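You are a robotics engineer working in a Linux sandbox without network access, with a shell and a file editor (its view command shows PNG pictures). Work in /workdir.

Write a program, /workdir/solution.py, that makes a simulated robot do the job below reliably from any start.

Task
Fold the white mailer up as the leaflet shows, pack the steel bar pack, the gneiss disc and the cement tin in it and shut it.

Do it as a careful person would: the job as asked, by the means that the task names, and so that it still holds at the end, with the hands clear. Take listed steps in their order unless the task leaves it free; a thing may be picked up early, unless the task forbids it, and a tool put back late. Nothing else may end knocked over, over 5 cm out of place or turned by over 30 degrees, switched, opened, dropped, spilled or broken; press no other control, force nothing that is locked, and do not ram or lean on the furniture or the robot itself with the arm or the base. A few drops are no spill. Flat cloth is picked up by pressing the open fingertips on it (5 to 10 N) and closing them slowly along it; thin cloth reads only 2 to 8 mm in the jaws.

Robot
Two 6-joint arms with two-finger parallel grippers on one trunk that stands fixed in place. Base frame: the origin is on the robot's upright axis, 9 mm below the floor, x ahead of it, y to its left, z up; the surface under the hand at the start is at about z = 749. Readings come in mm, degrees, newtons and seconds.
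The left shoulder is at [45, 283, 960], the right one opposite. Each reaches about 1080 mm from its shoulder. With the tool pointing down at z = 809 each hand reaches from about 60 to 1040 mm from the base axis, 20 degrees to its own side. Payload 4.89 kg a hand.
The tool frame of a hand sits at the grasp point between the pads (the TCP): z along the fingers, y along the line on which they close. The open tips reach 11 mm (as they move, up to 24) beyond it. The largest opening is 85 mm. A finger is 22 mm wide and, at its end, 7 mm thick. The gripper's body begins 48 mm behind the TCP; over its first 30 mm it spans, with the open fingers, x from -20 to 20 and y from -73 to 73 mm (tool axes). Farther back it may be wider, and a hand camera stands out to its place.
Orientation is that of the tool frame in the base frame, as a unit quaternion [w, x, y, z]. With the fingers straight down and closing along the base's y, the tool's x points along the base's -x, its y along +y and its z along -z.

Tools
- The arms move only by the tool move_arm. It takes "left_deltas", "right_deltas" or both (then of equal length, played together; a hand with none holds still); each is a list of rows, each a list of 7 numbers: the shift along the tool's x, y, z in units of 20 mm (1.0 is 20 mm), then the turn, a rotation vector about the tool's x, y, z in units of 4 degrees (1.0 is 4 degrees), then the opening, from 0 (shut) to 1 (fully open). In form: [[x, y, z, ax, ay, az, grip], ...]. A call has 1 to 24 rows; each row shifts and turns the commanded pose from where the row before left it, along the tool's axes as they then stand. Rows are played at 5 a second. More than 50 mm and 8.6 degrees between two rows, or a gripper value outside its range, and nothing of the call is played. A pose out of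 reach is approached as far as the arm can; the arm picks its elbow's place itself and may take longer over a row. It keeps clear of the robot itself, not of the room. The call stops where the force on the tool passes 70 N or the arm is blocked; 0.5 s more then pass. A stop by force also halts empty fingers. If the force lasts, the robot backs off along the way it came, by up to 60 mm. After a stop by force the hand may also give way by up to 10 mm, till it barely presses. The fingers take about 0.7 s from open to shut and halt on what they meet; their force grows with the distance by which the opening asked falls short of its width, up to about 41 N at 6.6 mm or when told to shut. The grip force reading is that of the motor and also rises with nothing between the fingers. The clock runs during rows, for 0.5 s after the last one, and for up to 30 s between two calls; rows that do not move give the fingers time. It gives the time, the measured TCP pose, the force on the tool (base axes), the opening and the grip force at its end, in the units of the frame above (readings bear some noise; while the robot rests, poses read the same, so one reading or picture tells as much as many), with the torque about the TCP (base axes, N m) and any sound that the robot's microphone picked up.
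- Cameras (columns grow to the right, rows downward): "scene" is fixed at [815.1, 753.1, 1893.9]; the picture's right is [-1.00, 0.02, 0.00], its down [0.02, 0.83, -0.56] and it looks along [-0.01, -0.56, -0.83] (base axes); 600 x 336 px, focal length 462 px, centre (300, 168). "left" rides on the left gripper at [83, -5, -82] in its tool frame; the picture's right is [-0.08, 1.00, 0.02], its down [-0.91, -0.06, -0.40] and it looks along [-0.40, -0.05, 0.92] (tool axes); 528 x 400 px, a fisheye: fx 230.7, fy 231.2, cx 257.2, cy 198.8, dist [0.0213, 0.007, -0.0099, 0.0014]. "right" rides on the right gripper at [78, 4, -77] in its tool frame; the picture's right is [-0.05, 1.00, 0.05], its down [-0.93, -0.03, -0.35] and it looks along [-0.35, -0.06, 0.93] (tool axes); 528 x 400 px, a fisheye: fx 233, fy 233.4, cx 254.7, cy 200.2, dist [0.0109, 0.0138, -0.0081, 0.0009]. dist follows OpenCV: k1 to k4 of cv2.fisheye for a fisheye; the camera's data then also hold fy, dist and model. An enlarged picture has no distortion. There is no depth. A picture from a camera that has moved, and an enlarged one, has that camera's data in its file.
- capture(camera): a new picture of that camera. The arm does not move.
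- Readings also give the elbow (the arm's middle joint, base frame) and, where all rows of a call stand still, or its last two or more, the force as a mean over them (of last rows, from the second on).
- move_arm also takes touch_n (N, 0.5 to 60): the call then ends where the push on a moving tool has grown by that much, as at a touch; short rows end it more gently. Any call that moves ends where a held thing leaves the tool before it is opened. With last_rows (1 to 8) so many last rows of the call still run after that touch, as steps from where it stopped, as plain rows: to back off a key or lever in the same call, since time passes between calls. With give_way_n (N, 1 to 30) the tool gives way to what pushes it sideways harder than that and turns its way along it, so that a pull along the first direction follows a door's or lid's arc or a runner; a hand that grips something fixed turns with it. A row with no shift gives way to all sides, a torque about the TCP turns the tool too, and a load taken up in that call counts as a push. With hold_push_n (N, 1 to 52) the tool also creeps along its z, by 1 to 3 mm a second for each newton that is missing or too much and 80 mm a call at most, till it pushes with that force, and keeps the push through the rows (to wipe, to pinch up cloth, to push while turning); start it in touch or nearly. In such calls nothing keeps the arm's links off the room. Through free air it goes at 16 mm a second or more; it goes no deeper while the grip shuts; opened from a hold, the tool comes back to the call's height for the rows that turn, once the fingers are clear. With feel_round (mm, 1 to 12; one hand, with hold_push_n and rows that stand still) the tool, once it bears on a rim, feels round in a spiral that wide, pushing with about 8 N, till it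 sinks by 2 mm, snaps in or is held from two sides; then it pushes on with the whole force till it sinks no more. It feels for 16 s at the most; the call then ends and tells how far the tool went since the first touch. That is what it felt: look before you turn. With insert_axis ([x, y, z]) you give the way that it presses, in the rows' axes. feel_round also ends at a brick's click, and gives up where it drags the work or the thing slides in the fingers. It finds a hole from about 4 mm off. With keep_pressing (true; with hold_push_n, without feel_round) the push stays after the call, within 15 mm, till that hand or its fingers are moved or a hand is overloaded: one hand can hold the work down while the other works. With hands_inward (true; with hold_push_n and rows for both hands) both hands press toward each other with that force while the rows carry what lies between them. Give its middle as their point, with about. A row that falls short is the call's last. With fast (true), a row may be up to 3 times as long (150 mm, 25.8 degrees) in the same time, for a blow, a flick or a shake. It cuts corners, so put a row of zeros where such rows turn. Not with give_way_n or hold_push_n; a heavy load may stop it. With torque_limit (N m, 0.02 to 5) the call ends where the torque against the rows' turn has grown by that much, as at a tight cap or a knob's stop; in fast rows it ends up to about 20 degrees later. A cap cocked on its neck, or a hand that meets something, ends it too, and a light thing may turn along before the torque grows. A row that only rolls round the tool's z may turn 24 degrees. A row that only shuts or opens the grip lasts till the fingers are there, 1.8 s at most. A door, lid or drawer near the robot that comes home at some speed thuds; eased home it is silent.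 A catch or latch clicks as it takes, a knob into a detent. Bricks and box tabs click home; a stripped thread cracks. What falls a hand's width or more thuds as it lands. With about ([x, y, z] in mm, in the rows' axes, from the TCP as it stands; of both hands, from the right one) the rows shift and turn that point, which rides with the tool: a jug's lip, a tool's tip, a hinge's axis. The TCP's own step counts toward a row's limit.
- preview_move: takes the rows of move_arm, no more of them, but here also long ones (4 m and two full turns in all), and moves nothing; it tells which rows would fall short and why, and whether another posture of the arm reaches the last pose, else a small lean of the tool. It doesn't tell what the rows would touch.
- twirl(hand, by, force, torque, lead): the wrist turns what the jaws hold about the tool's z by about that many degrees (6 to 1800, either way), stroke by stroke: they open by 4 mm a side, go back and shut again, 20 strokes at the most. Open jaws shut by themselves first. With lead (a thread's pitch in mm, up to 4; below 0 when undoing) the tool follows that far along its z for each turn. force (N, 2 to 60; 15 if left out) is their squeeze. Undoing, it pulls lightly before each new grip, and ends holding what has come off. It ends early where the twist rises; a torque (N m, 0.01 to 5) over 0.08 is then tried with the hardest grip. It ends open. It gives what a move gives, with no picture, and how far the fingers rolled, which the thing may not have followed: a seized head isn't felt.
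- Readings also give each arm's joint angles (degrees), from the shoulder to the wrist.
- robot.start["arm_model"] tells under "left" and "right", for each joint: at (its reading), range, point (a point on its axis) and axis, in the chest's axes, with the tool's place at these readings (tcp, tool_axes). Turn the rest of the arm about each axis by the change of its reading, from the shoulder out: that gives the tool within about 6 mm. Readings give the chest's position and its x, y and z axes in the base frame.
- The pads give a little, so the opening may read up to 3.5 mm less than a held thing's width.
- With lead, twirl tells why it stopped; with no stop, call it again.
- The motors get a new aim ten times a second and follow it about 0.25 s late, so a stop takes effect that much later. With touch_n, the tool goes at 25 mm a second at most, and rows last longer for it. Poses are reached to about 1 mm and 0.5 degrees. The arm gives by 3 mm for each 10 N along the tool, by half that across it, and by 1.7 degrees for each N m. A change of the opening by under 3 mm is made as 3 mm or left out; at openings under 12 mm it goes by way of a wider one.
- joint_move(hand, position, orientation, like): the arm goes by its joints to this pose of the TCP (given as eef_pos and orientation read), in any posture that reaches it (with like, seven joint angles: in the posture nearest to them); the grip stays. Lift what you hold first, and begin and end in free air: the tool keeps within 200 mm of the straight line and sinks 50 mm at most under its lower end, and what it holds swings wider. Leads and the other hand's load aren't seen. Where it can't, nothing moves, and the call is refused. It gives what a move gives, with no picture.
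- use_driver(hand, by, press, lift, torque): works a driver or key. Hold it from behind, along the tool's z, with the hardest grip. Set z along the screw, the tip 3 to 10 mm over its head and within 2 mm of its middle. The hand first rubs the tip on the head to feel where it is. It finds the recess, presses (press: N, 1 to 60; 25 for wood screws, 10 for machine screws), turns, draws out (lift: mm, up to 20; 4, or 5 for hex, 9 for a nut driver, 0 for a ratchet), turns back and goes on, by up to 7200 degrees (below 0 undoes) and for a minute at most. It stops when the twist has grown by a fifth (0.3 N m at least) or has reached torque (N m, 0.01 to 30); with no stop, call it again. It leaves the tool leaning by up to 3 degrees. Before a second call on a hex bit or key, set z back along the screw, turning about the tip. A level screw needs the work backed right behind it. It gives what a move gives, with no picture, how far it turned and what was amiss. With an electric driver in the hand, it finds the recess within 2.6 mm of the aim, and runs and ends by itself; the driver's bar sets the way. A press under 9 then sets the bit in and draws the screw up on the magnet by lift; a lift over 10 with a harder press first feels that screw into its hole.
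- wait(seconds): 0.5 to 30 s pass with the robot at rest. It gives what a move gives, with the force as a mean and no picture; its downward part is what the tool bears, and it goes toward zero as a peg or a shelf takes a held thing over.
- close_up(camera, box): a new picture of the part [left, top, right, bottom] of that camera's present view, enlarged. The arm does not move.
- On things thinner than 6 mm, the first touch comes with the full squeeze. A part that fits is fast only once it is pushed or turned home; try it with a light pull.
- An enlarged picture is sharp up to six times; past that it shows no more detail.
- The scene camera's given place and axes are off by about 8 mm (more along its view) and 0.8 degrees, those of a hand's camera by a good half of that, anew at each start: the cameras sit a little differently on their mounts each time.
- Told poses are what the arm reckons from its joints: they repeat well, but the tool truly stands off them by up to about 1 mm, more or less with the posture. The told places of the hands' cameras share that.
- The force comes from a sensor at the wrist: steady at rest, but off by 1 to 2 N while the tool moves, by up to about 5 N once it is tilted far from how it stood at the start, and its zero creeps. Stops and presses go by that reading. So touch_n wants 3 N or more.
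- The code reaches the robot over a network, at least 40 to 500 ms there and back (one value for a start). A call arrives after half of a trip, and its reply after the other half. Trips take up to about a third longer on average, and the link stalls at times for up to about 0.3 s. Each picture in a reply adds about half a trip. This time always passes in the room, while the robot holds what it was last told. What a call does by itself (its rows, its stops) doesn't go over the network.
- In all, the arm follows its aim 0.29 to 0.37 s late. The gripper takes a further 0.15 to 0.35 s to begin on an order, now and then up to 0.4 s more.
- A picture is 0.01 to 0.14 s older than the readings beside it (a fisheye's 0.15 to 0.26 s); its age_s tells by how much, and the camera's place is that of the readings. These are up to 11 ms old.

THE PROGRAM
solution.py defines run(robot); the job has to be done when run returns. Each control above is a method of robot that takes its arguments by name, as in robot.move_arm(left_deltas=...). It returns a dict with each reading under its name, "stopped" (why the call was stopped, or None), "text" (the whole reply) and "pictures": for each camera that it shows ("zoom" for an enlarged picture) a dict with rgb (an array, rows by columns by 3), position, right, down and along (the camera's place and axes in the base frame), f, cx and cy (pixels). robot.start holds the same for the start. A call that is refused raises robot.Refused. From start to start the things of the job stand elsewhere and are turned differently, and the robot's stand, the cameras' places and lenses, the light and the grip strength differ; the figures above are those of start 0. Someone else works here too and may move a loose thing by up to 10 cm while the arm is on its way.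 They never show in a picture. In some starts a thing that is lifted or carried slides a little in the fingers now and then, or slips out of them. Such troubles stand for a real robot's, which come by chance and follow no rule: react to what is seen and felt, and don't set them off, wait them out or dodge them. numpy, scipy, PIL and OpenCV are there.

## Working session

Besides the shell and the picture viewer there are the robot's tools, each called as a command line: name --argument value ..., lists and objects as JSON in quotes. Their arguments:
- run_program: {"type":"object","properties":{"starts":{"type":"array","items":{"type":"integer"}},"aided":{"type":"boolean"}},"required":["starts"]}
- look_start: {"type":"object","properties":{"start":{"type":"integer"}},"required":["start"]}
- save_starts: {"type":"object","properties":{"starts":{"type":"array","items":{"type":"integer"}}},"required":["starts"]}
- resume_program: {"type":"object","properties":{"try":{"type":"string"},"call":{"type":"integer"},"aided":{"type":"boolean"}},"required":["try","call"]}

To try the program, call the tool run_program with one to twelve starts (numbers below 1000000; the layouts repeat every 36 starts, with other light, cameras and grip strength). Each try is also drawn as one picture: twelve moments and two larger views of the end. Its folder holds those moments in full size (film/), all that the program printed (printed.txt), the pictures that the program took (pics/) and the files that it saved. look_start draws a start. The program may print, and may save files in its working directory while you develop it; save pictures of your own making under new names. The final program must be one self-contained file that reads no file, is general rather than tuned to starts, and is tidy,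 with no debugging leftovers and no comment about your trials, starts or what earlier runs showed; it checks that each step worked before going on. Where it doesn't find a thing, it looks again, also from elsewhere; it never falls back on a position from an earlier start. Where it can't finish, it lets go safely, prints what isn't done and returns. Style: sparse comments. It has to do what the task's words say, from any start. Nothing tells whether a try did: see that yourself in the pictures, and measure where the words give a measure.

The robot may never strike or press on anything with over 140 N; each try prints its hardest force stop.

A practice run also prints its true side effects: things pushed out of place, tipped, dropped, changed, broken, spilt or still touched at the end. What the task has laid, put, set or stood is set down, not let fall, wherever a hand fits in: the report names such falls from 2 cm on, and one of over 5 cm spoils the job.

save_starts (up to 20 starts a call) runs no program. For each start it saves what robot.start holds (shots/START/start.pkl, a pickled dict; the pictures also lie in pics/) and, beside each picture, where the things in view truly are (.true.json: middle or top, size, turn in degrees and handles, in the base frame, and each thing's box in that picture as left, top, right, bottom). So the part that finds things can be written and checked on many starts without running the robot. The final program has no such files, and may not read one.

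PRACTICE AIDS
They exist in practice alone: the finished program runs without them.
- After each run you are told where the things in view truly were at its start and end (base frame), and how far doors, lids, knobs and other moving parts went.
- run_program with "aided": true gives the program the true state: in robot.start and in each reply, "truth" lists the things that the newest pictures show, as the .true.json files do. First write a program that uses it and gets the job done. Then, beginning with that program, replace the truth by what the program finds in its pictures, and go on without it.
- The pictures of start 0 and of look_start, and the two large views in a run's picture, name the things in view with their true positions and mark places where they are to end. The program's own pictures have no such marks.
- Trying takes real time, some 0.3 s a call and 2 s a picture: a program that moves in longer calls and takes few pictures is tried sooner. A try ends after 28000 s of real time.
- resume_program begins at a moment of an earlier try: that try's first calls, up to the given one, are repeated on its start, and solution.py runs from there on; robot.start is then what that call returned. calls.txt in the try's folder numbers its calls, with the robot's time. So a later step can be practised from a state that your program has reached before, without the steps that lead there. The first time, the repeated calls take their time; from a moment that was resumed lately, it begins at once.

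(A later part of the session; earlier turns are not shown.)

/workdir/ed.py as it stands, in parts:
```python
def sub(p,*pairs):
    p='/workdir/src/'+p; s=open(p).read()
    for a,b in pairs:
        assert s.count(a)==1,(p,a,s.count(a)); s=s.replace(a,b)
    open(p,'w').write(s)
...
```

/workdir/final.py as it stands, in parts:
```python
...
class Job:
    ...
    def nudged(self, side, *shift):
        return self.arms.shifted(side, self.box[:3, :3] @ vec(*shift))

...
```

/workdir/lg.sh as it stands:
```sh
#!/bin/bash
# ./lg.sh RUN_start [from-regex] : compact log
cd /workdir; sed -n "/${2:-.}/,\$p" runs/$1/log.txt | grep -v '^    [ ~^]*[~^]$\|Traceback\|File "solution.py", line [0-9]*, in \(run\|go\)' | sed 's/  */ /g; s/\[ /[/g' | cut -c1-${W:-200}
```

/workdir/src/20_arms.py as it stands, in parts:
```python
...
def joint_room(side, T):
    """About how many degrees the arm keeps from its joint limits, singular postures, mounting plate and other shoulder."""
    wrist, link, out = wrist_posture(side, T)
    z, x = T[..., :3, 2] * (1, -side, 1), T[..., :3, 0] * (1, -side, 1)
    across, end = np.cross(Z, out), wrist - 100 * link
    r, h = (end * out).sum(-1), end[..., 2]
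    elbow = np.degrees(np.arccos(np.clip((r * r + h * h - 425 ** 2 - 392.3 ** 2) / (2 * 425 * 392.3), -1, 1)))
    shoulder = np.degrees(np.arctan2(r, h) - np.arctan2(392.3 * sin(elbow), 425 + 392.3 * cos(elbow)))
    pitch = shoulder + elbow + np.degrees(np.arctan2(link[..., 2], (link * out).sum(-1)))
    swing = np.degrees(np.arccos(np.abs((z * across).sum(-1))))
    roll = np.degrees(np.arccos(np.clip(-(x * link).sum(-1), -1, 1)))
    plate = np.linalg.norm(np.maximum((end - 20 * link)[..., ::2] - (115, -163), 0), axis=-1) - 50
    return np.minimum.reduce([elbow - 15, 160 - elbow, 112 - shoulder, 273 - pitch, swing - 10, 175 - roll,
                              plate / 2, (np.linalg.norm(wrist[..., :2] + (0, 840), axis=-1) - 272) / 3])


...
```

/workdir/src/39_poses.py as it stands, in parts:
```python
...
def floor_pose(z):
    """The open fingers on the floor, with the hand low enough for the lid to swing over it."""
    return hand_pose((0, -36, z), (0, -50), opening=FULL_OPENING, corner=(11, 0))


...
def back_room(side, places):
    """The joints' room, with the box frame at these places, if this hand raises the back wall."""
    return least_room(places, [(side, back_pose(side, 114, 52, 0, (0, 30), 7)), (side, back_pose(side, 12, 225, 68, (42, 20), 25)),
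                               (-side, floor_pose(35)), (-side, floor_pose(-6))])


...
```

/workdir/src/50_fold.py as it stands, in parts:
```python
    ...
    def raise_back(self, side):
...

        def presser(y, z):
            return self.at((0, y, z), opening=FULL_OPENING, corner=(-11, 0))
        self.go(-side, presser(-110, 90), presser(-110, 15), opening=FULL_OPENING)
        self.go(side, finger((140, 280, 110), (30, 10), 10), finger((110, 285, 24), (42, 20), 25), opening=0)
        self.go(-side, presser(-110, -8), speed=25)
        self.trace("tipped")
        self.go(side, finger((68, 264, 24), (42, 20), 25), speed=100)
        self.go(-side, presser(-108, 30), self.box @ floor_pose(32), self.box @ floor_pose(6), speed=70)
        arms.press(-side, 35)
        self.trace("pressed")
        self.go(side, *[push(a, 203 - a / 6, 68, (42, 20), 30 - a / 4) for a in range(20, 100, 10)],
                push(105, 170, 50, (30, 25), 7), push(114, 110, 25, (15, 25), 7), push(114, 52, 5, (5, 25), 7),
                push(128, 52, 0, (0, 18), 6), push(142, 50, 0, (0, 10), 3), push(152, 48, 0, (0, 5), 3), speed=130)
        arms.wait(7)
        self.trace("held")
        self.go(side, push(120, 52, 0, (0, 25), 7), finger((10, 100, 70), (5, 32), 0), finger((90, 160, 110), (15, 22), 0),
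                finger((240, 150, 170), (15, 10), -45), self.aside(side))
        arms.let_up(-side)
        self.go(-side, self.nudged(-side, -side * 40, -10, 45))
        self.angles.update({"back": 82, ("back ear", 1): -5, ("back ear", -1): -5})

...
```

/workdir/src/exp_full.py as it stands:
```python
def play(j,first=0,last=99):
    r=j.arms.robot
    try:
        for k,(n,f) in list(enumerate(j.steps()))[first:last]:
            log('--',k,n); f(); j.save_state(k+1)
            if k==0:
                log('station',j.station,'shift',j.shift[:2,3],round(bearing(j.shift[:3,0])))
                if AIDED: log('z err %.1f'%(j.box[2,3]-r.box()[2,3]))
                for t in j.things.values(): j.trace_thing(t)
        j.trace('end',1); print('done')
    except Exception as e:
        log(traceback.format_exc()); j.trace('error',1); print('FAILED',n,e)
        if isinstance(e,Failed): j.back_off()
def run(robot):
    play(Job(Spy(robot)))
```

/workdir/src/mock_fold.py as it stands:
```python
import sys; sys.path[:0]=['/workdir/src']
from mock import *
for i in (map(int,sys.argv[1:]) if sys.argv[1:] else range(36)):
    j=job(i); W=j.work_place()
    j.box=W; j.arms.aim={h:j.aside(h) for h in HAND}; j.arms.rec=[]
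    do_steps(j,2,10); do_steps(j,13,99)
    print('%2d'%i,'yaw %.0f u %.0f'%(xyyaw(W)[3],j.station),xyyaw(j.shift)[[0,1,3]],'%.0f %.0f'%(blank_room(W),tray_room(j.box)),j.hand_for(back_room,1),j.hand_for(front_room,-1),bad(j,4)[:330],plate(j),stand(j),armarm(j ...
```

```bash
cd /workdir && python3 - <<'EOF'
import sys; sys.path.insert(0,'/workdir')
from ed import *
sub('39_poses.py',("floor_pose(35)","floor_pose(20)"))
sub('50_fold.py',("self.box @ floor_pose(32)","self.box @ floor_pose(20)"),("self.nudged(-side, -side * 40, -10, 45)","self.nudged(-side, -side * 45, 0, 35)"))
sub('20_arms.py',('''    return np.minimum.reduce([elbow - 15, 160 - elbow, 112 - shoulder, 273 - pitch, swing - 10, 175 - roll,
                              plate / 2, (np.linalg.norm(wrist[..., :2] + (0, 840), axis=-1) - 272) / 3])''','''    other = np.linalg.norm(wrist[..., :2] + (0, 840), axis=-1) - 283 - 0.45 * np.minimum(wrist[..., 2], 100)
    return np.minimum.reduce([elbow - 15, 160 - elbow, 112 - shoulder, 273 - pitch, swing - 10, 175 - roll, plate / 2, other / 3])'''),("axis=-1) - 50\n","axis=-1) - 45\n"))
EOF
cp src/exp_full.py src/exp.py; ./build.sh; (timeout 550 python3 src/mock_fold.py 2 7 15 27 28 > /tmp/mf1.txt 2>&1 & timeout 550 python3 src/mock_fold.py 29 30 35 14 12 1 > /tmp/mf2.txt 2>&1; wait; cat /tmp/mf1.txt /tmp/mf2.txt | cut -c1-430)
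```

```text
 2 yaw -98 u -305 [0. 9. 5.] 10 18 -1 1    
 7 yaw -97 u -240 [ 0. 19.  5.] 7 17 -1 1    
15 yaw -103 u -300 [0. 0. 0.] 16 15 -1 1    
27 yaw -101 u -285 [ 0. 39.  5.] 8 17 -1 1    
28 yaw -97 u -250 [ 0. 29.  5.] 5 16 -1 1    
29 yaw -100 u -185 [ 0. 69.  5.] 2 16 -1 1 fold_ears:1441l/near 2 fold_ears:1442l/near 3 raise_fro:1427r.hand/plate -4 raise_fro:1428r.hand/plate 9 raise_bac:1397r.hand/plate 14  
30 yaw -105 u -270 [-10.   0.   0.] 18 16 -1 1    
35 yaw -99 u -240 [ 0. 39.  5.] 6 16 -1 1    
14 yaw -144 u -470 [-10.  27.  15.] 6 15 1 -1    
12 yaw -140 u -475 [ 0. 27. 15.] 16 21 1 -1    
 1 yaw -135 u -605 [ 0. 27. 15.] 22 18 1 -1    
```

run_program --starts '[1,29,14,35]' --aided true

```text
start 1: the program ran to its end; ended at 899 s after 428 calls; force stops 0; side effects: none; picture: runs/043_start1/film.png
truly, at the start (base frame, mm): white mailer middle [706.0, 129.0, 745.0], turned -124.0 degrees; steel bar pack middle [457.0, -246.0, 752.0], turned -174.0 degrees; white mailer inside top [710.0, 127.0, 746.0], turned -124.0 degrees; gneiss disc middle [957.0, 282.0, 753.0], turned 22.0 degrees; cement tin middle [787.0, -160.0, 753.0], turned 102.0 degrees; white mailer front wall middle [630.0, 182.0, 745.0], turned to 0.0 degrees (shut 90.0, open 0.0); white mailer left front ear middle [703.0, 286.0, 745.0], turned to -0.0 degrees (shut 90.0, open 0.0); white mailer right front ear middle [559.0, 76.0, 745.0], turned to -0.0 degrees (shut 90.0, open 0.0); white mailer right inner wall middle [591.0, -39.0, 745.0], turned to 0.0 degrees (shut 90.0, open 0.0); white mailer left outer wall middle [783.0, 241.0, 745.0], turned to 0.0 degrees (shut 90.0, open 0.0); white mailer right wall top middle [610.0, -11.0,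 745.0], turned to 0.0 degrees (shut 90.0, open 0.0); white mailer right outer wall middle [630.0, 18.0, 745.0], turned to 0.0 degrees (shut 90.0, open 0.0); white mailer left wall top middle [802.0, 270.0, 745.0], turned to 0.0 degrees (shut 90.0, open 0.0); white mailer right back ear middle [710.0, -28.0, 745.0], turned to 0.0 degrees (shut 90.0, open 0.0); white mailer left inner wall middle [822.0, 298.0, 745.0], turned to 0.0 degrees (shut 90.0, open 0.0); white mailer right lid wing middle [794.0, -71.0, 745.0], turned to 0.0 degrees (shut 90.0, open 0.0)
truly, at the end (base frame, mm): white mailer right wall top middle [638.0, 32.0, 808.0], turned to 92.5 degrees (shut 90.0, open 0.0); white mailer left wall top middle [742.0, 204.0, 808.0], turned to 88.1 degrees (shut 90.0, open 0.0); white mailer right outer wall middle [636.0, 30.0, 777.0], turned to 89.6 degrees (shut 90.0, open 0.0); white mailer left outer wall middle [744.0, 207.0, 777.0], turned to 89.6 degrees (shut 90.0, open 0.0); white mailer right inner wall middle [640.0, 36.0, 777.0], turned to 86.8 degrees (shut 90.0, open 0.0); white mailer right lid wing middle [644.0, 42.0, 782.0], turned to 96.5 degrees (shut 90.0, open 0.0); white mailer left inner wall middle [740.0, 201.0, 777.0], turned to 91.3 degrees (shut 90.0, open 0.0); white mailer left lid wing middle [737.0, 195.0, 782.0], turned to 95.3 degrees (shut 90.0, open 0.0); white mailer lid middle [690.0, 118.0, 806.0], turned to 91.0 degrees (shut 90.0, open 0.0); white mailer front wall middle [637.0, 150.0, 776.0], turned to 89.2 degrees (shut 90.0, open 0.0); white mailer back wall middle [742.0, 87.0, 777.0], turned to 91.2 degrees (shut 90.0, open 0.0)
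truly, parts that move: white mailer front wall turns from 90 (shut) to 0 (open) degrees: 0 at the start, -4.1 to 145.9 on the way, 89.2 at the end; white mailer left front ear turns from 90 (shut) to 0 (open) degrees: -0 at the start, -26.3 to 159.5 on the way, 89.5 at the end; white mailer right front ear turns from 90 (shut) to 0 (open) degrees: -0 at the start, -26.3 to 159.9 on the way, 89.6 at the end; white mailer right inner wall turns from 90 (shut) to 0 (open) degrees: 0 at the start, 0 to 115.9 on the way, 86.8 at the end; white mailer left outer wall turns from 90 (shut) to 0 (open) degrees: 0 at the start, -0.1 to 90.5 on the way, 89.6 at the end; white mailer right wall top turns from 90 (shut) to 0 (open) degrees: 0 at the start, 0 to 99.4 on the way, 92.5 at the end; white mailer right outer wall turns from 90 (shut) to 0 (open) degrees: 0 at the start, 0 to 90.5 on the way, 89.6 at the end; white mailer left wall top turns from 90 (shut) to 0 (open) degrees: 0 at the start, 0 to 99.4 on the way, 88.1 at the end
done

start 29: the program ran to its end; ended at 729 s after 403 calls; force stops 0; side effects: none; picture: runs/043_start29/film.png
truly, at the start (base frame, mm): white mailer middle [484.0, 442.0, 742.0], turned -88.0 degrees; steel bar pack middle [631.0, 138.0, 749.0], turned -9.0 degrees; white mailer inside top [488.0, 442.0, 744.0], turned -88.0 degrees; gneiss disc middle [763.0, 745.0, 750.0], turned -28.0 degrees; cement tin middle [628.0, 262.0, 750.0], turned -35.0 degrees; white mailer left inner wall middle [476.0, 646.0, 742.0], turned to 0.0 degrees (shut 90.0, open 0.0); white mailer left wall top middle [478.0, 612.0, 742.0], turned to 0.0 degrees (shut 90.0, open 0.0); white mailer left front ear middle [388.0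, 566.0, 742.0], turned to -0.0 degrees (shut 90.0, open 0.0); white mailer left outer wall middle [479.0, 577.0, 742.0], turned to 0.0 degrees (shut 90.0, open 0.0); white mailer left back ear middle [571.0, 573.0, 742.0], turned to 0.0 degrees (shut 90.0, open 0.0); white mailer front wall middle [392.0, 439.0, 742.0], turned to 0.0 degrees (shut 90.0, open 0.0); white mailer back wall middle [577.0, 446.0, 742.0], turned to -0.0 degrees (shut 90.0, open 0.0); white mailer left lid wing middle [665.0, 565.0, 742.0], turned to 0.0 degrees (shut 90.0, open 0.0); white mailer right inner wall middle [492.0, 238.0, 742.0], turned to 0.0 degrees (shut 90.0, open 0.0); white mailer right wall top middle [491.0, 273.0, 742.0], turned to 0.0 degrees (shut 90.0, open 0.0); white mailer right outer wall middle [490.0, 307.0, 742.0], turned to 0.0 degrees (shut 90.0, open 0.0)
truly, at the end (base frame, mm): white mailer right wall top middle [465.0, 15.0, 805.0], turned to 89.6 degrees (shut 90.0, open 0.0); white mailer left wall top middle [485.0, 215.0, 805.0], turned to 90.1 degrees (shut 90.0, open 0.0); white mailer left outer wall middle [485.0, 218.0, 774.0], turned to 89.6 degrees (shut 90.0, open 0.0); white mailer right outer wall middle [465.0, 12.0, 774.0], turned to 89.6 degrees (shut 90.0, open 0.0); white mailer right lid wing middle [466.0, 25.0, 780.0], turned to 94.1 degrees (shut 90.0, open 0.0); white mailer right inner wall middle [465.0, 19.0, 774.0], turned to 89.8 degrees (shut 90.0, open 0.0); white mailer left inner wall middle [484.0, 211.0, 774.0], turned to 89.2 degrees (shut 90.0, open 0.0); white mailer left lid wing middle [484.0, 204.0, 780.0], turned to 95.7 degrees (shut 90.0, open 0.0); white mailer lid middle [475.0, 115.0, 803.0], turned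 to 91.0 degrees (shut 90.0, open 0.0); white mailer front wall middle [413.0, 121.0, 774.0], turned to 89.2 degrees (shut 90.0, open 0.0); white mailer tuck flap middle [416.0, 121.0, 773.0], turned to 88.6 degrees (shut 90.0, open 0.0); white mailer back wall middle [535.0, 109.0, 774.0], turned to 91.2 degrees (shut 90.0, open 0.0)
truly, parts that move: white mailer left inner wall turns from 90 (shut) to 0 (open) degrees: 0 at the start, 0 to 115.2 on the way, 89.2 at the end; white mailer left wall top turns from 90 (shut) to 0 (open) degrees: 0 at the start, 0 to 99.4 on the way, 90.1 at the end; white mailer left front ear turns from 90 (shut) to 0 (open) degrees: -0 at the start, -17.5 to 159 on the way, 89.5 at the end; white mailer left outer wall turns from 90 (shut) to 0 (open) degrees: 0 at the start, 0 to 90.5 on the way, 89.6 at the end; white mailer left back ear turns from 90 (shut) to 0 (open) degrees: 0 at the start, -11.3 to 159.4 on the way, 89.5 at the end; white mailer front wall turns from 90 (shut) to 0 (open) degrees: 0 at the start, -4 to 142.7 on the way, 89.2 at the end; white mailer back wall turns from 90 (shut) to 0 (open) degrees: -0 at the start, -0.7 to 140.3 on the way, 91.2 at the end; white mailer left lid wing turns from 90 (shut) to 0 (open) degrees: 0 at the start, 0 to 162.5 on the way, 95.7 at the end
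done

start 14: the program ran to its end; ended at 695 s after 379 calls; force stops 0; side effects: none; picture: runs/043_start14/film.png
truly, at the start (base frame, mm): white mailer middle [715.0, -80.0, 740.0], turned -94.0 degrees; steel bar pack middle [912.0, 167.0, 748.0], turned -74.0 degrees; white mailer inside top [719.0, -80.0, 742.0], turned -94.0 degrees; gneiss disc middle [496.0, -153.0, 747.0], turned 33.0 degrees; cement tin middle [526.0, -284.0, 747.0], turned -110.0 degrees; white mailer left front ear middle [631.0, 53.0, 740.0], turned to -0.0 degrees (shut 90.0, open 0.0); white mailer left inner wall middle [727.0, 124.0, 740.0], turned to 0.0 degrees (shut 90.0, open 0.0); white mailer left wall top middle [725.0, 90.0, 740.0], turned to 0.0 degrees (shut 90.0, open 0.0); white mailer left outer wall middle [723.0, 55.0, 740.0], turned to 0.0 degrees (shut 90.0, open 0.0); white mailer right front ear middle [615.0, -201.0, 740.0], turned to -0.0 degrees (shut 90.0, open 0.0); white mailer right inner wall middle [702.0, -284.0, 740.0], turned to 0.0 degrees (shut 90.0, open 0.0); white mailer right wall top middle [704.0, -249.0, 740.0], turned to 0.0 degrees (shut 90.0, open 0.0); white mailer front wall middle [622.0, -74.0, 740.0], turned to 0.0 degrees (shut 90.0, open 0.0); white mailer left back ear middle [814.0, 42.0, 740.0], turned to 0.0 degrees (shut 90.0, open 0.0); white mailer right outer wall middle [706.0, -215.0, 740.0], turned to 0.0 degrees (shut 90.0, open 0.0); white mailer back wall middle [808.0, -86.0, 740.0], turned to -0.0 degrees (shut 90.0, open 0.0)
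truly, at the end (base frame, mm): white mailer left wall top middle [696.0, -21.0, 803.0], turned to 90.2 degrees (shut 90.0, open 0.0); white mailer right wall top middle [567.0, -175.0, 803.0], turned to 89.4 degrees (shut 90.0, open 0.0); white mailer left outer wall middle [698.0, -18.0, 772.0], turned to 89.6 degrees (shut 90.0, open 0.0); white mailer right outer wall middle [565.0, -177.0, 772.0], turned to 89.6 degrees (shut 90.0, open 0.0); white mailer right lid wing middle [574.0, -167.0, 777.0], turned to 93.7 degrees (shut 90.0, open 0.0); white mailer right inner wall middle [570.0, -172.0, 772.0], turned to 90.0 degrees (shut 90.0, open 0.0); white mailer left inner wall middle [693.0, -24.0, 772.0], turned to 89.2 degrees (shut 90.0, open 0.0); white mailer left lid wing middle [689.0, -29.0, 777.0], turned to 94.7 degrees (shut 90.0, open 0.0); white mailer lid middle [632.0, -98.0, 801.0], turned to 91.1 degrees (shut 90.0, open 0.0); white mailer front wall middle [584.0, -58.0, 771.0], turned to 89.2 degrees (shut 90.0, open 0.0); white mailer tuck flap middle [586.0, -60.0, 770.0], turned to 88.5 degrees (shut 90.0, open 0.0); white mailer back wall middle [678.0, -137.0, 772.0], turned to 91.1 degrees (shut 90.0, open 0.0)
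truly, parts that move: white mailer left front ear turns from 90 (shut) to 0 (open) degrees: -0 at the start, -24 to 159.2 on the way, 89.5 at the end; white mailer left inner wall turns from 90 (shut) to 0 (open) degrees: 0 at the start, 0 to 119.7 on the way, 89.2 at the end; white mailer left wall top turns from 90 (shut) to 0 (open) degrees: 0 at the start, 0 to 99.4 on the way, 90.2 at the end; white mailer left outer wall turns from 90 (shut) to 0 (open) degrees: 0 at the start, 0 to 90.4 on the way, 89.6 at the end; white mailer right front ear turns from 90 (shut) to 0 (open) degrees: -0 at the start, -24 to 159.5 on the way, 89.5 at the end; white mailer right inner wall turns from 90 (shut) to 0 (open) degrees: 0 at the start, 0 to 110.8 on the way, 90 at the end; white mailer right wall top turns from 90 (shut) to 0 (open) degrees: 0 at the start, 0 to 99.7 on the way, 89.4 at the end; white mailer front wall turns from 90 (shut) to 0 (open) degrees: 0 at the start, -4 to 145.1 on the way, 89.2 at the end
done

start 35: the program ran to its end; ended at 375 s after 170 calls; force stops 0; side effects: none; picture: runs/043_start35/film.png
truly, at the start (base frame, mm): white mailer middle [595.0, 439.0, 734.0], turned -57.0 degrees; steel bar pack middle [611.0, 789.0, 741.0], turned 82.0 degrees; white mailer inside top [598.0, 441.0, 736.0], turned -57.0 degrees; gneiss disc middle [486.0, 79.0, 742.0], turned -135.0 degrees; cement tin middle [560.0, 158.0, 741.0], turned 159.0 degrees; white mailer left inner wall middle [483.0, 610.0, 734.0], turned to 0.0 degrees (shut 90.0, open 0.0); white mailer left wall top middle [502.0, 581.0, 734.0], turned to 0.0 degrees (shut 90.0, open 0.0); white mailer left outer wall middle [521.0, 552.0,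 734.0], turned to 0.0 degrees (shut 90.0, open 0.0); white mailer left back ear middle [602.0, 596.0, 734.0], turned to 0.0 degrees (shut 90.0, open 0.0); white mailer left front ear middle [448.0, 495.0, 734.0], turned to -0.0 degrees (shut 90.0, open 0.0); white mailer left lid wing middle [687.0, 637.0, 734.0], turned to 0.0 degrees (shut 90.0, open 0.0); white mailer right front ear middle [588.0, 282.0, 734.0], turned to -0.0 degrees (shut 90.0, open 0.0); white mailer back wall middle [673.0, 490.0, 734.0], turned to -0.0 degrees (shut 90.0, open 0.0); white mailer right inner wall middle [707.0, 268.0, 734.0], turned to 0.0 degrees (shut 90.0, open 0.0); white mailer front wall middle [517.0, 388.0, 734.0], turned to 0.0 degrees (shut 90.0, open 0.0); white mailer right wall top middle [688.0, 297.0, 734.0], turned to 0.0 degrees (shut 90.0, open 0.0)
truly, at the end (base frame, mm): white mailer middle [480.0, 123.0, 734.0], turned -95.0 degrees; steel bar pack middle [611.0, 789.0, 741.0], turned 82.0 degrees; white mailer inside top [484.0, 122.0, 736.0], turned -95.0 degrees; gneiss disc middle [817.0, -48.0, 742.0], turned -135.0 degrees; cement tin middle [859.0, 89.0, 741.0], turned 159.0 degrees; white mailer tuck flap middle [540.0, 118.0, 945.0], turned to 1.5 degrees (shut 90.0, open 0.0); white mailer lid middle [542.0, 118.0, 857.0], turned to 1.4 degrees (shut 90.0, open 0.0); white mailer right lid wing middle [533.0, 3.0, 858.0], turned to 0.0 degrees (shut 90.0, open 0.0); white mailer left lid wing middle [551.0, 233.0, 858.0], turned to -0.0 degrees (shut 90.0, open 0.0); white mailer back wall middle [542.0, 118.0, 766.0], turned to 89.2 degrees (shut 90.0, open 0.0); white mailer right back ear middle [507.0, 20.0, 765.0], turned to 89.3 degrees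 (shut 90.0, open 0.0); white mailer left wall top middle [489.0, 223.0, 798.0], turned to 79.9 degrees (shut 90.0, open 0.0); white mailer right front ear middle [438.0, 27.0, 765.0], turned to 91.8 degrees (shut 90.0, open 0.0); white mailer left inner wall middle [488.0, 219.0, 768.0], turned to 99.4 degrees (shut 90.0, open 0.0); white mailer left outer wall middle [489.0, 226.0, 766.0], turned to 89.6 degrees (shut 90.0, open 0.0); white mailer right outer wall middle [470.0, -12.0, 735.0], turned to 0.6 degrees (shut 90.0, open 0.0)
truly, parts that move: white mailer left inner wall turns from 90 (shut) to 0 (open) degrees: 0 at the start, 0 to 111 on the way, 99.4 at the end; white mailer left wall top turns from 90 (shut) to 0 (open) degrees: 0 at the start, 0 to 99.5 on the way, 79.9 at the end; white mailer left outer wall turns from 90 (shut) to 0 (open) degrees: 0 at the start, 0 to 90.5 on the way, 89.6 at the end; white mailer left back ear turns from 90 (shut) to 0 (open) degrees: 0 at the start, -16.6 to 159.5 on the way, 89.5 at the end; white mailer left front ear turns from 90 (shut) to 0 (open) degrees: -0 at the start, -25.9 to 159.7 on the way, 89.5 at the end; white mailer left lid wing turns from 90 (shut) to 0 (open) degrees: 0 at the start, 0 to 0 on the way, -0 at the end; white mailer right front ear turns from 90 (shut) to 0 (open) degrees: -0 at the start, -25.9 to 160.4 on the way, 91.8 at the end; white mailer back wall turns from 90 (shut) to 0 (open) degrees: -0 at the start, -0.8 to 142.3 on the way, 89.2 at the end
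FAILED rolling the left wall over the mailer was lost from sight
```

```bash
cd /workdir; cp -r src /tmp/src_043; for s in 1 29 14 35; do echo "== $s"; grep -h "fits\|top fit" runs/043_start$s/log.txt | awk '{printf "%s ", ($1=="top"? "t"$3 : $2)} END{print ""}'; grep -h '!!\|~~\|>>' runs/043_start$s/log.txt | grep -v "touch$" | sed 's/  */ /g' | cut -c1-150; done; W=150 ./lg.sh 043_start35 "^-- 6" | grep -v File | tail -22
```

```text
== 1
0.83 0.70 0.73 0.69 0.59 0.38 0.64 t0.83 t0.85 0.67 t0.84 t0.82 0.66 t0.85 0.67 0.64 0.64 0.58 0.85 0.72 
 ~~ drift right [-0.5 -0.5 -0.3] 0.55
 ~~ drift left [-0.1 1.9 -0.2] 0.43
 >> 152 heard: click, click
 >> 181 heard: click, click
 >> 182 right hand out of reach, approached as far as the arm can: row 1 (row 1: the arm can't take that pose from this posture; short by 0.0 mm and 3
!! failed: a move was out of reach
 ~~ drift right [-1.7 -1.2 1.7] 0.18
!! not folded
 >> 252 stopped in row 2 (right hand): the held thing left the tool; the commanded pose is now the measured one
!! failed: a thing slipped from the fingers
 ~~ drift left [-0.1 -1. -1.6] 0.21
 ~~ drift right [ 1.8 -0. 0.5] 0.34
 ~~ drift right [-0.2 -0.2 0.3] 0.73
 >> 416 stopped in row 2 (right hand): the held thing left the tool; the commanded pose is now the measured one
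 ~~ drift right [-3.4 -0.5 1.2] 0.95
== 29
0.69 0.72 0.66 0.63 0.38 0.38 t0.31 t0.30 0.39 t0.30 t0.32 t0.31 t0.31 t0.32 0.39 t0.35 0.40 0.44 0.48 0.42 0.59 0.52 
 ~~ drift right [ 2.1 -0.7 3.2] 0.50
 ~~ drift left [2.2 0.7 3.7] 0.23
 ~~ drift right [ 2. -2.6 -0. ] 0.16
 ~~ drift left [ 1.2 -3.5 -1.8] 0.23
 ~~ drift left [0.4 0.2 0.1] 0.53
 >> 81 the right forearm leant on something, up to 4 N
 ~~ drift left [-0.6 1.8 -0.9] 0.31
 ~~ drift right [-0.2 1.2 -0.9] 0.62
 ~~ drift left [ 0.2 -1.2 -0.8] 0.50
 >> 155 heard: click, click
 >> 156 left hand out of reach, approached as far as the arm can: row 1 (row 1: the arm can't take that pose from this posture; short by 0.0 mm and 3.
!! failed: a move was out of reach
 ~~ drift right [ 0.8 1.5 -2.2] 0.38
 ~~ drift left [1.4 1.8 3.2] 0.49
 >> 181 heard: click, click
 >> 207 stopped in row 2 (left hand): the held thing left the tool; the commanded pose is now the measured one
!! failed: a thing slipped from the fingers
 ~~ drift left [ 0.9 0.2 -2. ] 0.24
 >> 390 stopped in row 2 (right hand): the held thing left the tool; the commanded pose is now the measured one
 ~~ drift right [-2.2 0.2 0.7] 0.60
== 14
0.70 0.66 0.66 0.63 0.60 0.60 t0.80 t0.82 t0.78 0.64 t0.80 t0.80 0.63 t0.78 0.65 0.61 0.63 0.52 0.71 0.59 
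 ~~ drift right [-0. -1.9 -1.6] 0.28
 ~~ drift right [-0.6 1.5 0.9] 0.19
 ~~ drift left [-1.7 -1.1 0.5] 0.15
 ~~ drift left [-1. -1.5 -0.6] 0.16
 ~~ drift left [ 0.6 0.5 -0.6] 0.55
 ~~ drift left [-0. -1.6 -0.9] 0.22
 >> 155 heard: click, click
 ~~ drift right [-0.3 0.7 -2.1] 0.45
 >> 184 heard: click, click
 ~~ drift right [-0.1 -1.9 -0. ] 0.24
 ~~ drift right [-1.5 1.7 0.8] 0.63
== 35
0.66 0.68 0.65 0.59 0.32 0.29 
 ~~ drift right [-2.8 -1.4 -0.7] 0.43
 ~~ drift left [1.9 0. 3.6] 0.51
 ~~ drift right [0.5 3.6 0. ] 0.26
 ~~ drift left [0.6 2.2 0.8] 0.11
 >> 156 heard: click, click
 >> 157 left hand out of reach, approached as far as the arm can: row 1 (row 1: the arm can't take that pose from this posture; short by 0.0 mm and 4.
!! failed: a move was out of reach
 ~~ drift right [ 0.8 0.9 -2.1] 0.21
 ~~ drift left [1. 1. 3.5] 0.18
 ~~~~~~~~~~~~^^^^^^^
139 316.6 pinched l[-220 -68 170] e1 w0 F[1 1 0] r[51 -61 42] e2 w3 F[-1 0 0] box [1 1 0 0] bw=71 fw=90 lbe=91 lfe=90 rbe=90 rfe=92
141 319.4 lifted l[-229 -88 170] e1 w0 F[1 1 0] r[54 -62 72] e2 w3 F[-1 0 0] box [0 0 -1 12] bw=71 fw=79 lfe=90 rbe=90 rfe=92 row=3
143 324.4 lowered l[-229 7 6] e1 w0 F[1 1 -2] r[51 -61 42] e2 w3 F[0 0 1] box [1 1 -1 0] bw=71 fw=90 lbe=91 lfe=90 liw=4 low=9 lwt=5 rbe=90 rfe=92
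146 330.8 level l[-82 0 73] e2 w54 F[0 0 3] r[51 -61 42] e1 w3 F[1 0 -1] box [1 1 -1 0] bw=72 fw=90 lbe=99 lfe=91 liw=29 low=90 lwt=53 rbe=90 rfe=92
150 339.9 upright l[-83 0 72] e1 w53 F[-1 0 2] r[51 72 224] e1 w0 F[0 1 0] box [3 0 -2 0] bw=89 fw=90 lbe=92 lfe=91 liw=32 low=90 lwt=55 l=2 tf=2
152 343.2 near l[-94 0 19] e1 w35 F[0 -1 1] r[51 72 224] e1 w0 F[0 1 0] box [-1 0 -2 0] bw=89 fw=89 lbe=91 lfe=90 liw=58 low=90 lwt=99 l=2 tf=2
154 347.8 righted l[-99 0 20] e1 w9 F[1 -1 -1] r[51 72 224] e1 w0 F[0 1 0] box [1 1 -1 0] bw=89 fw=89 lbe=90 lfe=90 liw=111 low=90 lwt=69 l=2 tf=2
155 349.0 lean l[-100 2 22] e2 w12 F[0 -2 4] r[51 72 224] e1 w0 F[0 1 0] box [1 2 -1 1] bw=89 fw=89 lbe=90 lfe=90 liw=101 low=90 lwt=79 l=2 tf=2
 >> 156 heard: click, click
156 350.1 lean l[-100 2 23] e3 w14 F[-2 -1 5] r[51 72 224] e1 w0 F[0 1 0] box [1 2 -1 1] bw=89 fw=89 lbe=90 lfe=90 liw=100 low=90 lwt=80 l=2 tf=2
 >> 157 left hand out of reach, approached as far as the arm can: row 1 (row 1: the arm can't take that pose from this posture; short by 0.0 mm and 4.
!! failed: a move was out of reach
 ~~ drift right [0.8 0.9 -2.1] 0.21
 ~~ drift left [1. 1. 3.5] 0.18
 fits 0.32 0.15 {'front': 90, ('front ear', 1): 93, ('front ear', -1): 84, 'back': 83, 'lid': 10, 'flap': 1, ('wing', 1): 7, ('wing', -1): 6, ('back e
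 fits 0.29 -0.01 {'front': 90, ('front ear', 1): 91, ('front ear', -1): 86, 'back': 82, 'lid': 11, 'flap': -3, ('wing', 1): 4, ('wing', -1): -3, ('bac
 log('--',k,n); f(); j.save_state(k+1)
 self.inspect(least)
 raise Failed("the mailer was lost from sight")
<run_path>.Failed: the mailer was lost from sight

170 371.5 error l[-360 83 291] e1 w0 F[1 0 0] r[51 178 289] e1 w0 F[1 0 0] box [2 2 -2 0] bw=89 liw=99 low=90 lwt=80 l=1 rbe=89 rfe=92 tf=2
```

View /workdir/runs/043_start1/film.png

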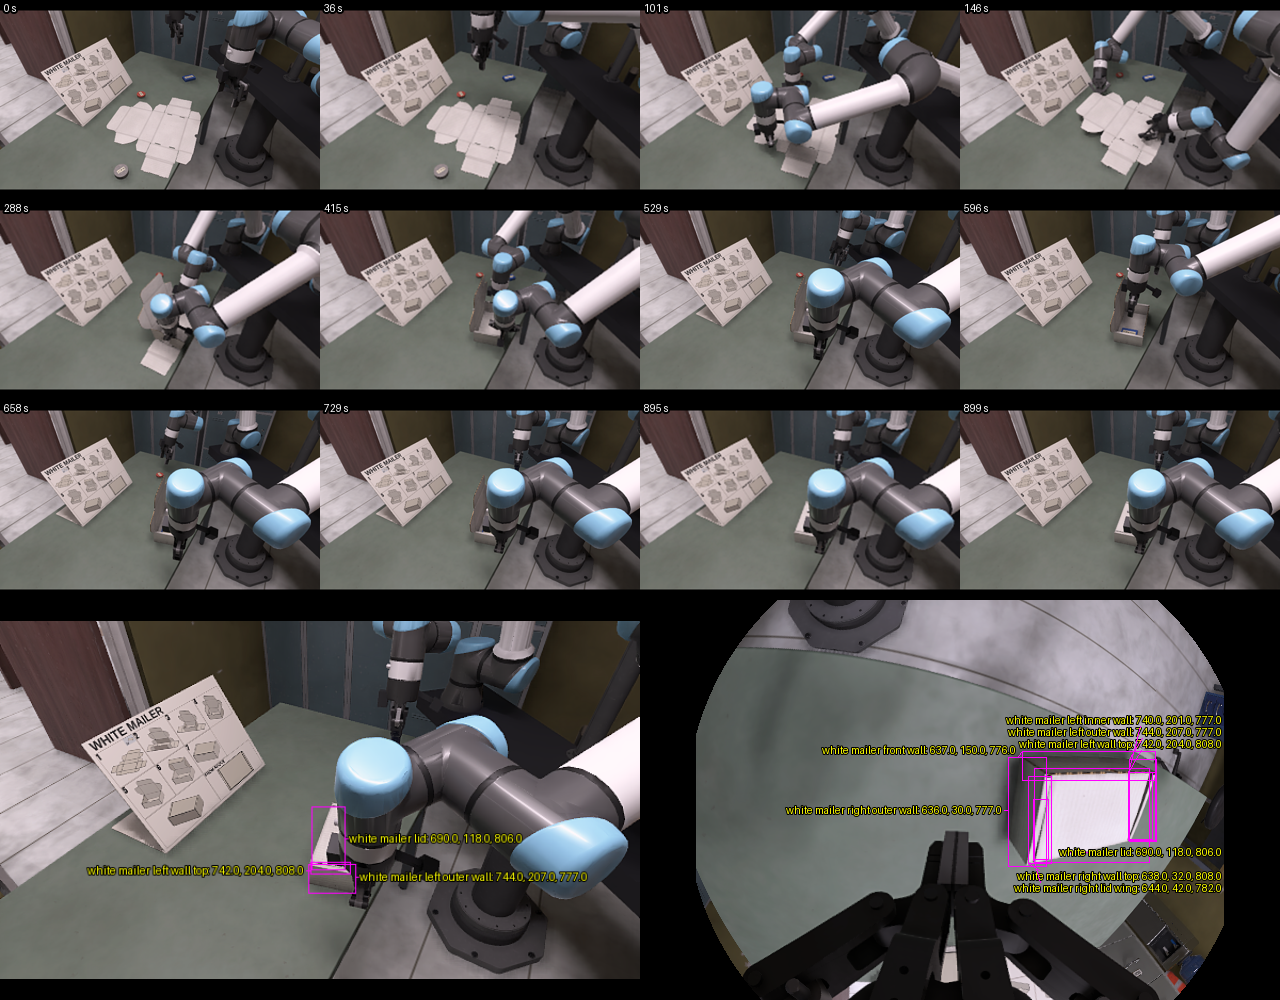

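```bash
cd /workdir && W=130 ./lg.sh 043_start1 "^-- 10" | sed '/^-- 13/,$d' | sed 's/ [a-z]*=.*//' ; echo; W=130 ./lg.sh 043_start29 "^-- 2" | head -8;  W=130 ./lg.sh 043_start29 "^-- 7" | sed '/^-- 13/,$d' | sed 's/ [a-z]*=.*//' | grep -v "lean\|state\|fits"
```

```text
-- 10 packing the steel bar pack
 spot steel bar pack [0.42]
 thing steel bar pack err [0.5 0.6] size [71.1 47.6] [74. 48. 18.] yaw err 0
 >> 252 stopped in row 2 (right hand): the held thing left the tool; the commanded pose is now the measured one
!! failed: a thing slipped from the fingers
 >> 253 touch
 spot steel bar pack [0.32]
 spot steel bar pack [0.44]
 thing steel bar pack err [-0. 0.4] size [71.5 47.7] [74. 48. 18.] yaw err -0
 >> 271 touch
271 570.9 set down l[-223 -70 184] e0 w85 F[-1 1 0] r[27 5 9] e0 w48 F[0 0 1] box [0 -1 1 0]
 top fit 0.83
 spot steel bar pack [0.43]
278 580.2 looked in l[-29 -1 144] e1 w85 F[0 0 0] r[224 -71 182] e1 w85 F[0 0 0] box [0 -1 1 0]
 thing steel bar pack err [1.4 -0.8] size [71.5 48.1] [74. 48. 18.] yaw err -0
281 588.8 pushed l[-18 7 9] e1 w0 F[0 1 -1] r[224 -71 182] e1 w85 F[0 0 0] box [-2 -1 1 0]
 top fit 0.85
 spot steel bar pack [0.36]
286 595.6 looked in l[-29 -2 144] e1 w85 F[-1 0 0] r[225 -71 182] e1 w85 F[0 0 0] box [-1 -1 1 0]
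 thing steel bar pack err [1.8 -1.4] size [71.5 48.1] [74. 48. 18.] yaw err 0
 fits 0.67 0.67 {'lid': -1, 'flap': 7}
291 600.7 inspected l[-220 -70 170] e0 w0 F[-1 0 0] r[221 -70 170] e1 w0 F[0 0 0] box [-1 -1 1 0]
== state 11 call 291
-- 11 packing the gneiss disc
 spot gneiss disc [0.08]
 thing gneiss disc err [2.9 0.1] size [53.3 53.3] [55. 55. 19.] 
302 625.5 set down l[28 -18 9] e5 w55 F[1 1 4] r[224 -70 183] e1 w85 F[0 0 0] box [-1 -1 1 0]
 top fit 0.84
 in tray 0.42
309 633.7 looked in l[-29 -2 144] e1 w85 F[0 1 0] r[223 -72 183] e1 w85 F[0 0 0] box [-1 -1 1 0]
 thing gneiss disc err [2.1 -0.6] size [53.3 55.6] [55. 55. 19.] 
312 640.8 pushed l[12 -18 10] e1 w0 F[-1 1 -1] r[223 -72 182] e1 w85 F[0 0 0] box [-1 -1 1 0]
 ~~ drift left [-0.1 -1. -1.6] 0.21
 top fit 0.82
 in tray 0.51
317 645.2 looked in l[-29 -1 145] e0 w85 F[0 0 0] r[223 -71 183] e1 w85 F[0 0 0] box [-1 -1 0 0]
 thing gneiss disc err [2.2 -2. ] size [53.3 55.6] [55. 55. 19.] 
 fits 0.66 0.66 {'lid': -1, 'flap': 7}
322 650.2 inspected l[-219 -72 169] e1 w0 F[-1 1 1] r[220 -69 170] e1 w0 F[0 0 0] box [-1 -1 1 0]
== state 12 call 322
-- 12 packing the cement tin
 spot cement tin [0.55]
 thing cement tin err [2.7 0.3] size [46.4 46.4] [50. 50. 19.] 
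 >> 333 touch
333 675.2 set down l[-223 -70 182] e0 w85 F[-1 1 0] r[18 30 10] e0 w49 F[0 1 1] box [-1 -1 1 0]
 ~~ drift right [1.8 -0. 0.5] 0.34
 top fit 0.85
 spot cement tin [0.36]
340 684.8 looked in l[-30 -1 143] e0 w85 F[0 -1 0] r[223 -74 182] e0 w85 F[0 0 0] box [-1 -1 0 0]
 thing cement tin err [2.2 -3.2] size [46.4 49.8] [50. 50. 19.] 
 ~~ drift right [-0.2 -0.2 0.3] 0.73
 fits 0.67 0.67 {'lid': -1, 'flap': 7}
345 689.9 inspected l[-219 -71 170] e1 w0 F[-1 0 1] r[220 -69 170] e0 w0 F[0 0 0] box [-1 -1 1 0]
== state 13 call 345

-- 2 raising the back wall
 75 129.4 tipped l[-109 284 25] e1 w0 F[-1 -1 0] r[0 -121 -6] e2 w85 F[0 1 3] box [0 -4 0 13] fw=-4
 78 135.3 pressed l[-68 264 24] e1 w0 F[-2 -1 0] r[0 -29 11] e0 w86 F[5 3 34] box [1 -2 -1 0] bw=9 fw=1 l=7
 80 148.1 held l[1 24 34] e6 w0 F[-3 8 11] r[0 -29 11] e0 w86 F[2 5 34] box [2 -3 -1 0] bw=140 fw=1 lbe=-11 l=-12 rbe=-11
 >> 81 the right forearm leant on something, up to 4 N
 fits 0.69 0.69 {'front': 2, ('front ear', 1): -2, ('front ear', -1): -2, 'back': 81, 'lid': -3, 'flap': 14, ('wing', 1): 0, ('win
 88 160.3 inspected l[-220 -75 170] e1 w0 F[0 0 0] r[219 -63 170] e1 w0 F[0 0 0] box [0 -2 0 0] 
== state 3 call 88
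-- 7 pressing its tabs home
 >> 165 touch
165 331.0 tamp l[-100 1 67] e0 w0 F[1 1 2] r[217 -69 172] e0 w0 F[0 0 0] box [-1 -1 0 0]
-- 8 rolling the right wall over
169 340.1 pinched l[-50 -62 40] e1 w3 F[0 -1 0] r[217 -69 172] e0 w0 F[0 0 -1] box [-1 0 1 0]
171 341.9 lifted l[-54 -61 55] e1 w3 F[0 0 -1] r[219 -71 172] e0 w0 F[-1 0 -1] box [-1 0 0 5]
173 346.3 lowered l[-50 -62 40] e1 w3 F[-1 0 0] r[229 -7 7] e0 w0 F[0 1 -1] box [-1 1 0 0]
176 352.4 level l[-51 -62 40] e1 w3 F[-1 0 -1] r[84 0 72] e1 w53 F[1 0 2] box [-2 1 0 0]
178 355.4 near l[-50 -61 40] e1 w3 F[1 0 0] r[92 0 22] e5 w36 F[-6 -2 9] box [-1 0 0 0]
180 359.2 righted l[-50 -61 40] e1 w3 F[0 0 0] r[99 1 24] e5 w10 F[-3 1 10] box [-1 1 0 0]
 >> 181 heard: click, click
192 374.6 inspected l[-219 -73 169] e1 w0 F[0 0 0] r[220 -70 170] e1 w0 F[-1 1 -1] box [-1 -1 1 0]
-- 9 pressing its tabs home
 >> 194 touch
194 379.9 tamp l[-220 -74 169] e0 w0 F[0 0 0] r[99 1 66] e0 w0 F[-2 0 2] box [-1 0 1 0]
 >> 197 touch
197 385.2 tamp l[-100 0 67] e0 w0 F[0 0 2] r[220 -70 170] e0 w0 F[-1 0 0] box [-1 0 1 0]
-- 10 packing the steel bar pack
 spot steel bar pack [0.61]
 thing steel bar pack err [-0.2 0.1] size [72. 48.2] [76. 49. 17.] yaw err -0
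 >> 207 stopped in row 2 (left hand): the held thing left the tool; the commanded pose is now the measured one
!! failed: a thing slipped from the fingers
 spot steel bar pack [0.42]
 spot steel bar pack [0.61]
 thing steel bar pack err [0.2 0.1] size [72.1 48.3] [76. 49. 17.] yaw err -0
 >> 226 touch
226 433.5 set down l[-26 5 8] e0 w49 F[0 1 0] r[223 -71 183] e0 w85 F[-1 0 0] box [-1 -1 1 0]
 top fit 0.31
 spot steel bar pack [0.5]
233 439.3 looked in l[-30 -2 143] e1 w85 F[1 0 0] r[224 -70 183] e1 w85 F[-1 1 0] box [-1 -1 1 0]
 thing steel bar pack err [0.8 -0.7] size [72.1 49.1] [76. 49. 17.] yaw err 1
236 444.8 pushed l[-18 5 9] e1 w0 F[1 0 0] r[224 -70 183] e1 w85 F[-1 1 0] box [-4 -1 1 0]
 top fit 0.30
 spot steel bar pack [0.37]
241 448.3 looked in l[-29 -2 143] e1 w85 F[0 0 0] r[224 -70 183] e1 w85 F[-1 1 -1] box [-4 -1 1 0]
 thing steel bar pack err [1.5 0.3] size [72.1 49.1] [76. 49. 17.] yaw err 0
246 451.8 inspected l[-216 -71 170] e1 w0 F[0 -1 0] r[223 -71 170] e1 w0 F[-1 0 -1] box [-1 -1 1 0]
-- 11 packing the gneiss disc
 ~~ drift left [0.9 0.2 -2. ] 0.24
 spot gneiss disc [0.08, 0.06]
 thing gneiss disc err [2.4 -0.4] size [51.8 51.8] [54. 54. 19.] 
 >> 257 touch
257 473.8 set down l[27 -17 9] e0 w54 F[0 1 1] r[224 -70 183] e0 w85 F[-1 1 0] box [-1 -1 1 0]
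 top fit 0.30
 in tray 0.63
264 481.1 looked in l[-29 -1 143] e1 w85 F[1 0 0] r[224 -70 183] e0 w85 F[-1 1 0] box [-1 -1 1 0]
 thing gneiss disc err [2.2 0.1] size [51.8 54.5] [54. 54. 19.] 
 >> 266 touch
 top fit 0.32
 in tray 0.61
271 488.6 looked in l[-30 -1 143] e0 w85 F[1 0 0] r[224 -70 183] e0 w85 F[-1 1 0] box [-1 -1 1 0]
 thing gneiss disc err [1.1 -0.9] size [51.8 54.5] [54. 54. 19.] 
 >> 273 touch
 top fit 0.31
 in tray 0.55
278 496.2 looked in l[-31 -2 143] e1 w85 F[1 0 0] r[224 -70 183] e0 w85 F[-2 0 0] box [-1 -1 1 0]
 thing gneiss disc err [1.1 -0.9] size [51.8 54.5] [54. 54. 19.] 
 >> 280 touch
 top fit 0.31
 in tray 0.57
285 503.7 looked in l[-30 -2 143] e1 w85 F[0 0 0] r[224 -70 183] e0 w85 F[-1 0 -1] box [-1 -1 1 0]
 thing gneiss disc err [2.2 0.1] size [51.8 54.5] [54. 54. 19.] 
 >> 287 touch
 top fit 0.32
 in tray 0.63
292 511.2 looked in l[-31 -1 143] e1 w85 F[1 0 0] r[224 -70 183] e0 w85 F[-1 1 0] box [-1 -1 1 0]
 thing gneiss disc err [2.2 0.1] size [51.8 54.5] [54. 54. 19.] 
297 514.6 inspected l[-221 -70 169] e2 w0 F[1 0 0] r[220 -70 170] e1 w0 F[-1 1 0] box [-1 -1 1 0]
-- 12 packing the cement tin
 spot cement tin [0.52]
 thing cement tin err [2.6 0.7] size [49. 49.] [54. 54. 18.] 
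 >> 308 touch
308 536.1 set down l[-224 -70 182] e0 w85 F[0 0 0] r[11 30 17] e0 w52 F[-1 2 2] box [-1 -1 1 0]
 top fit 0.35
 spot cement tin [0.49]
315 543.7 looked in l[-29 -1 144] e1 w85 F[0 0 1] r[223 -74 182] e2 w85 F[-1 1 1] box [-1 -1 0 0]
 thing cement tin err [3. -1.2] size [49. 52.9] [54. 54. 18.] 
320 547.2 inspected l[-218 -74 170] e1 w0 F[1 0 0] r[221 -67 169] e1 w0 F[-1 1 0] box [-1 0 1 0]
```

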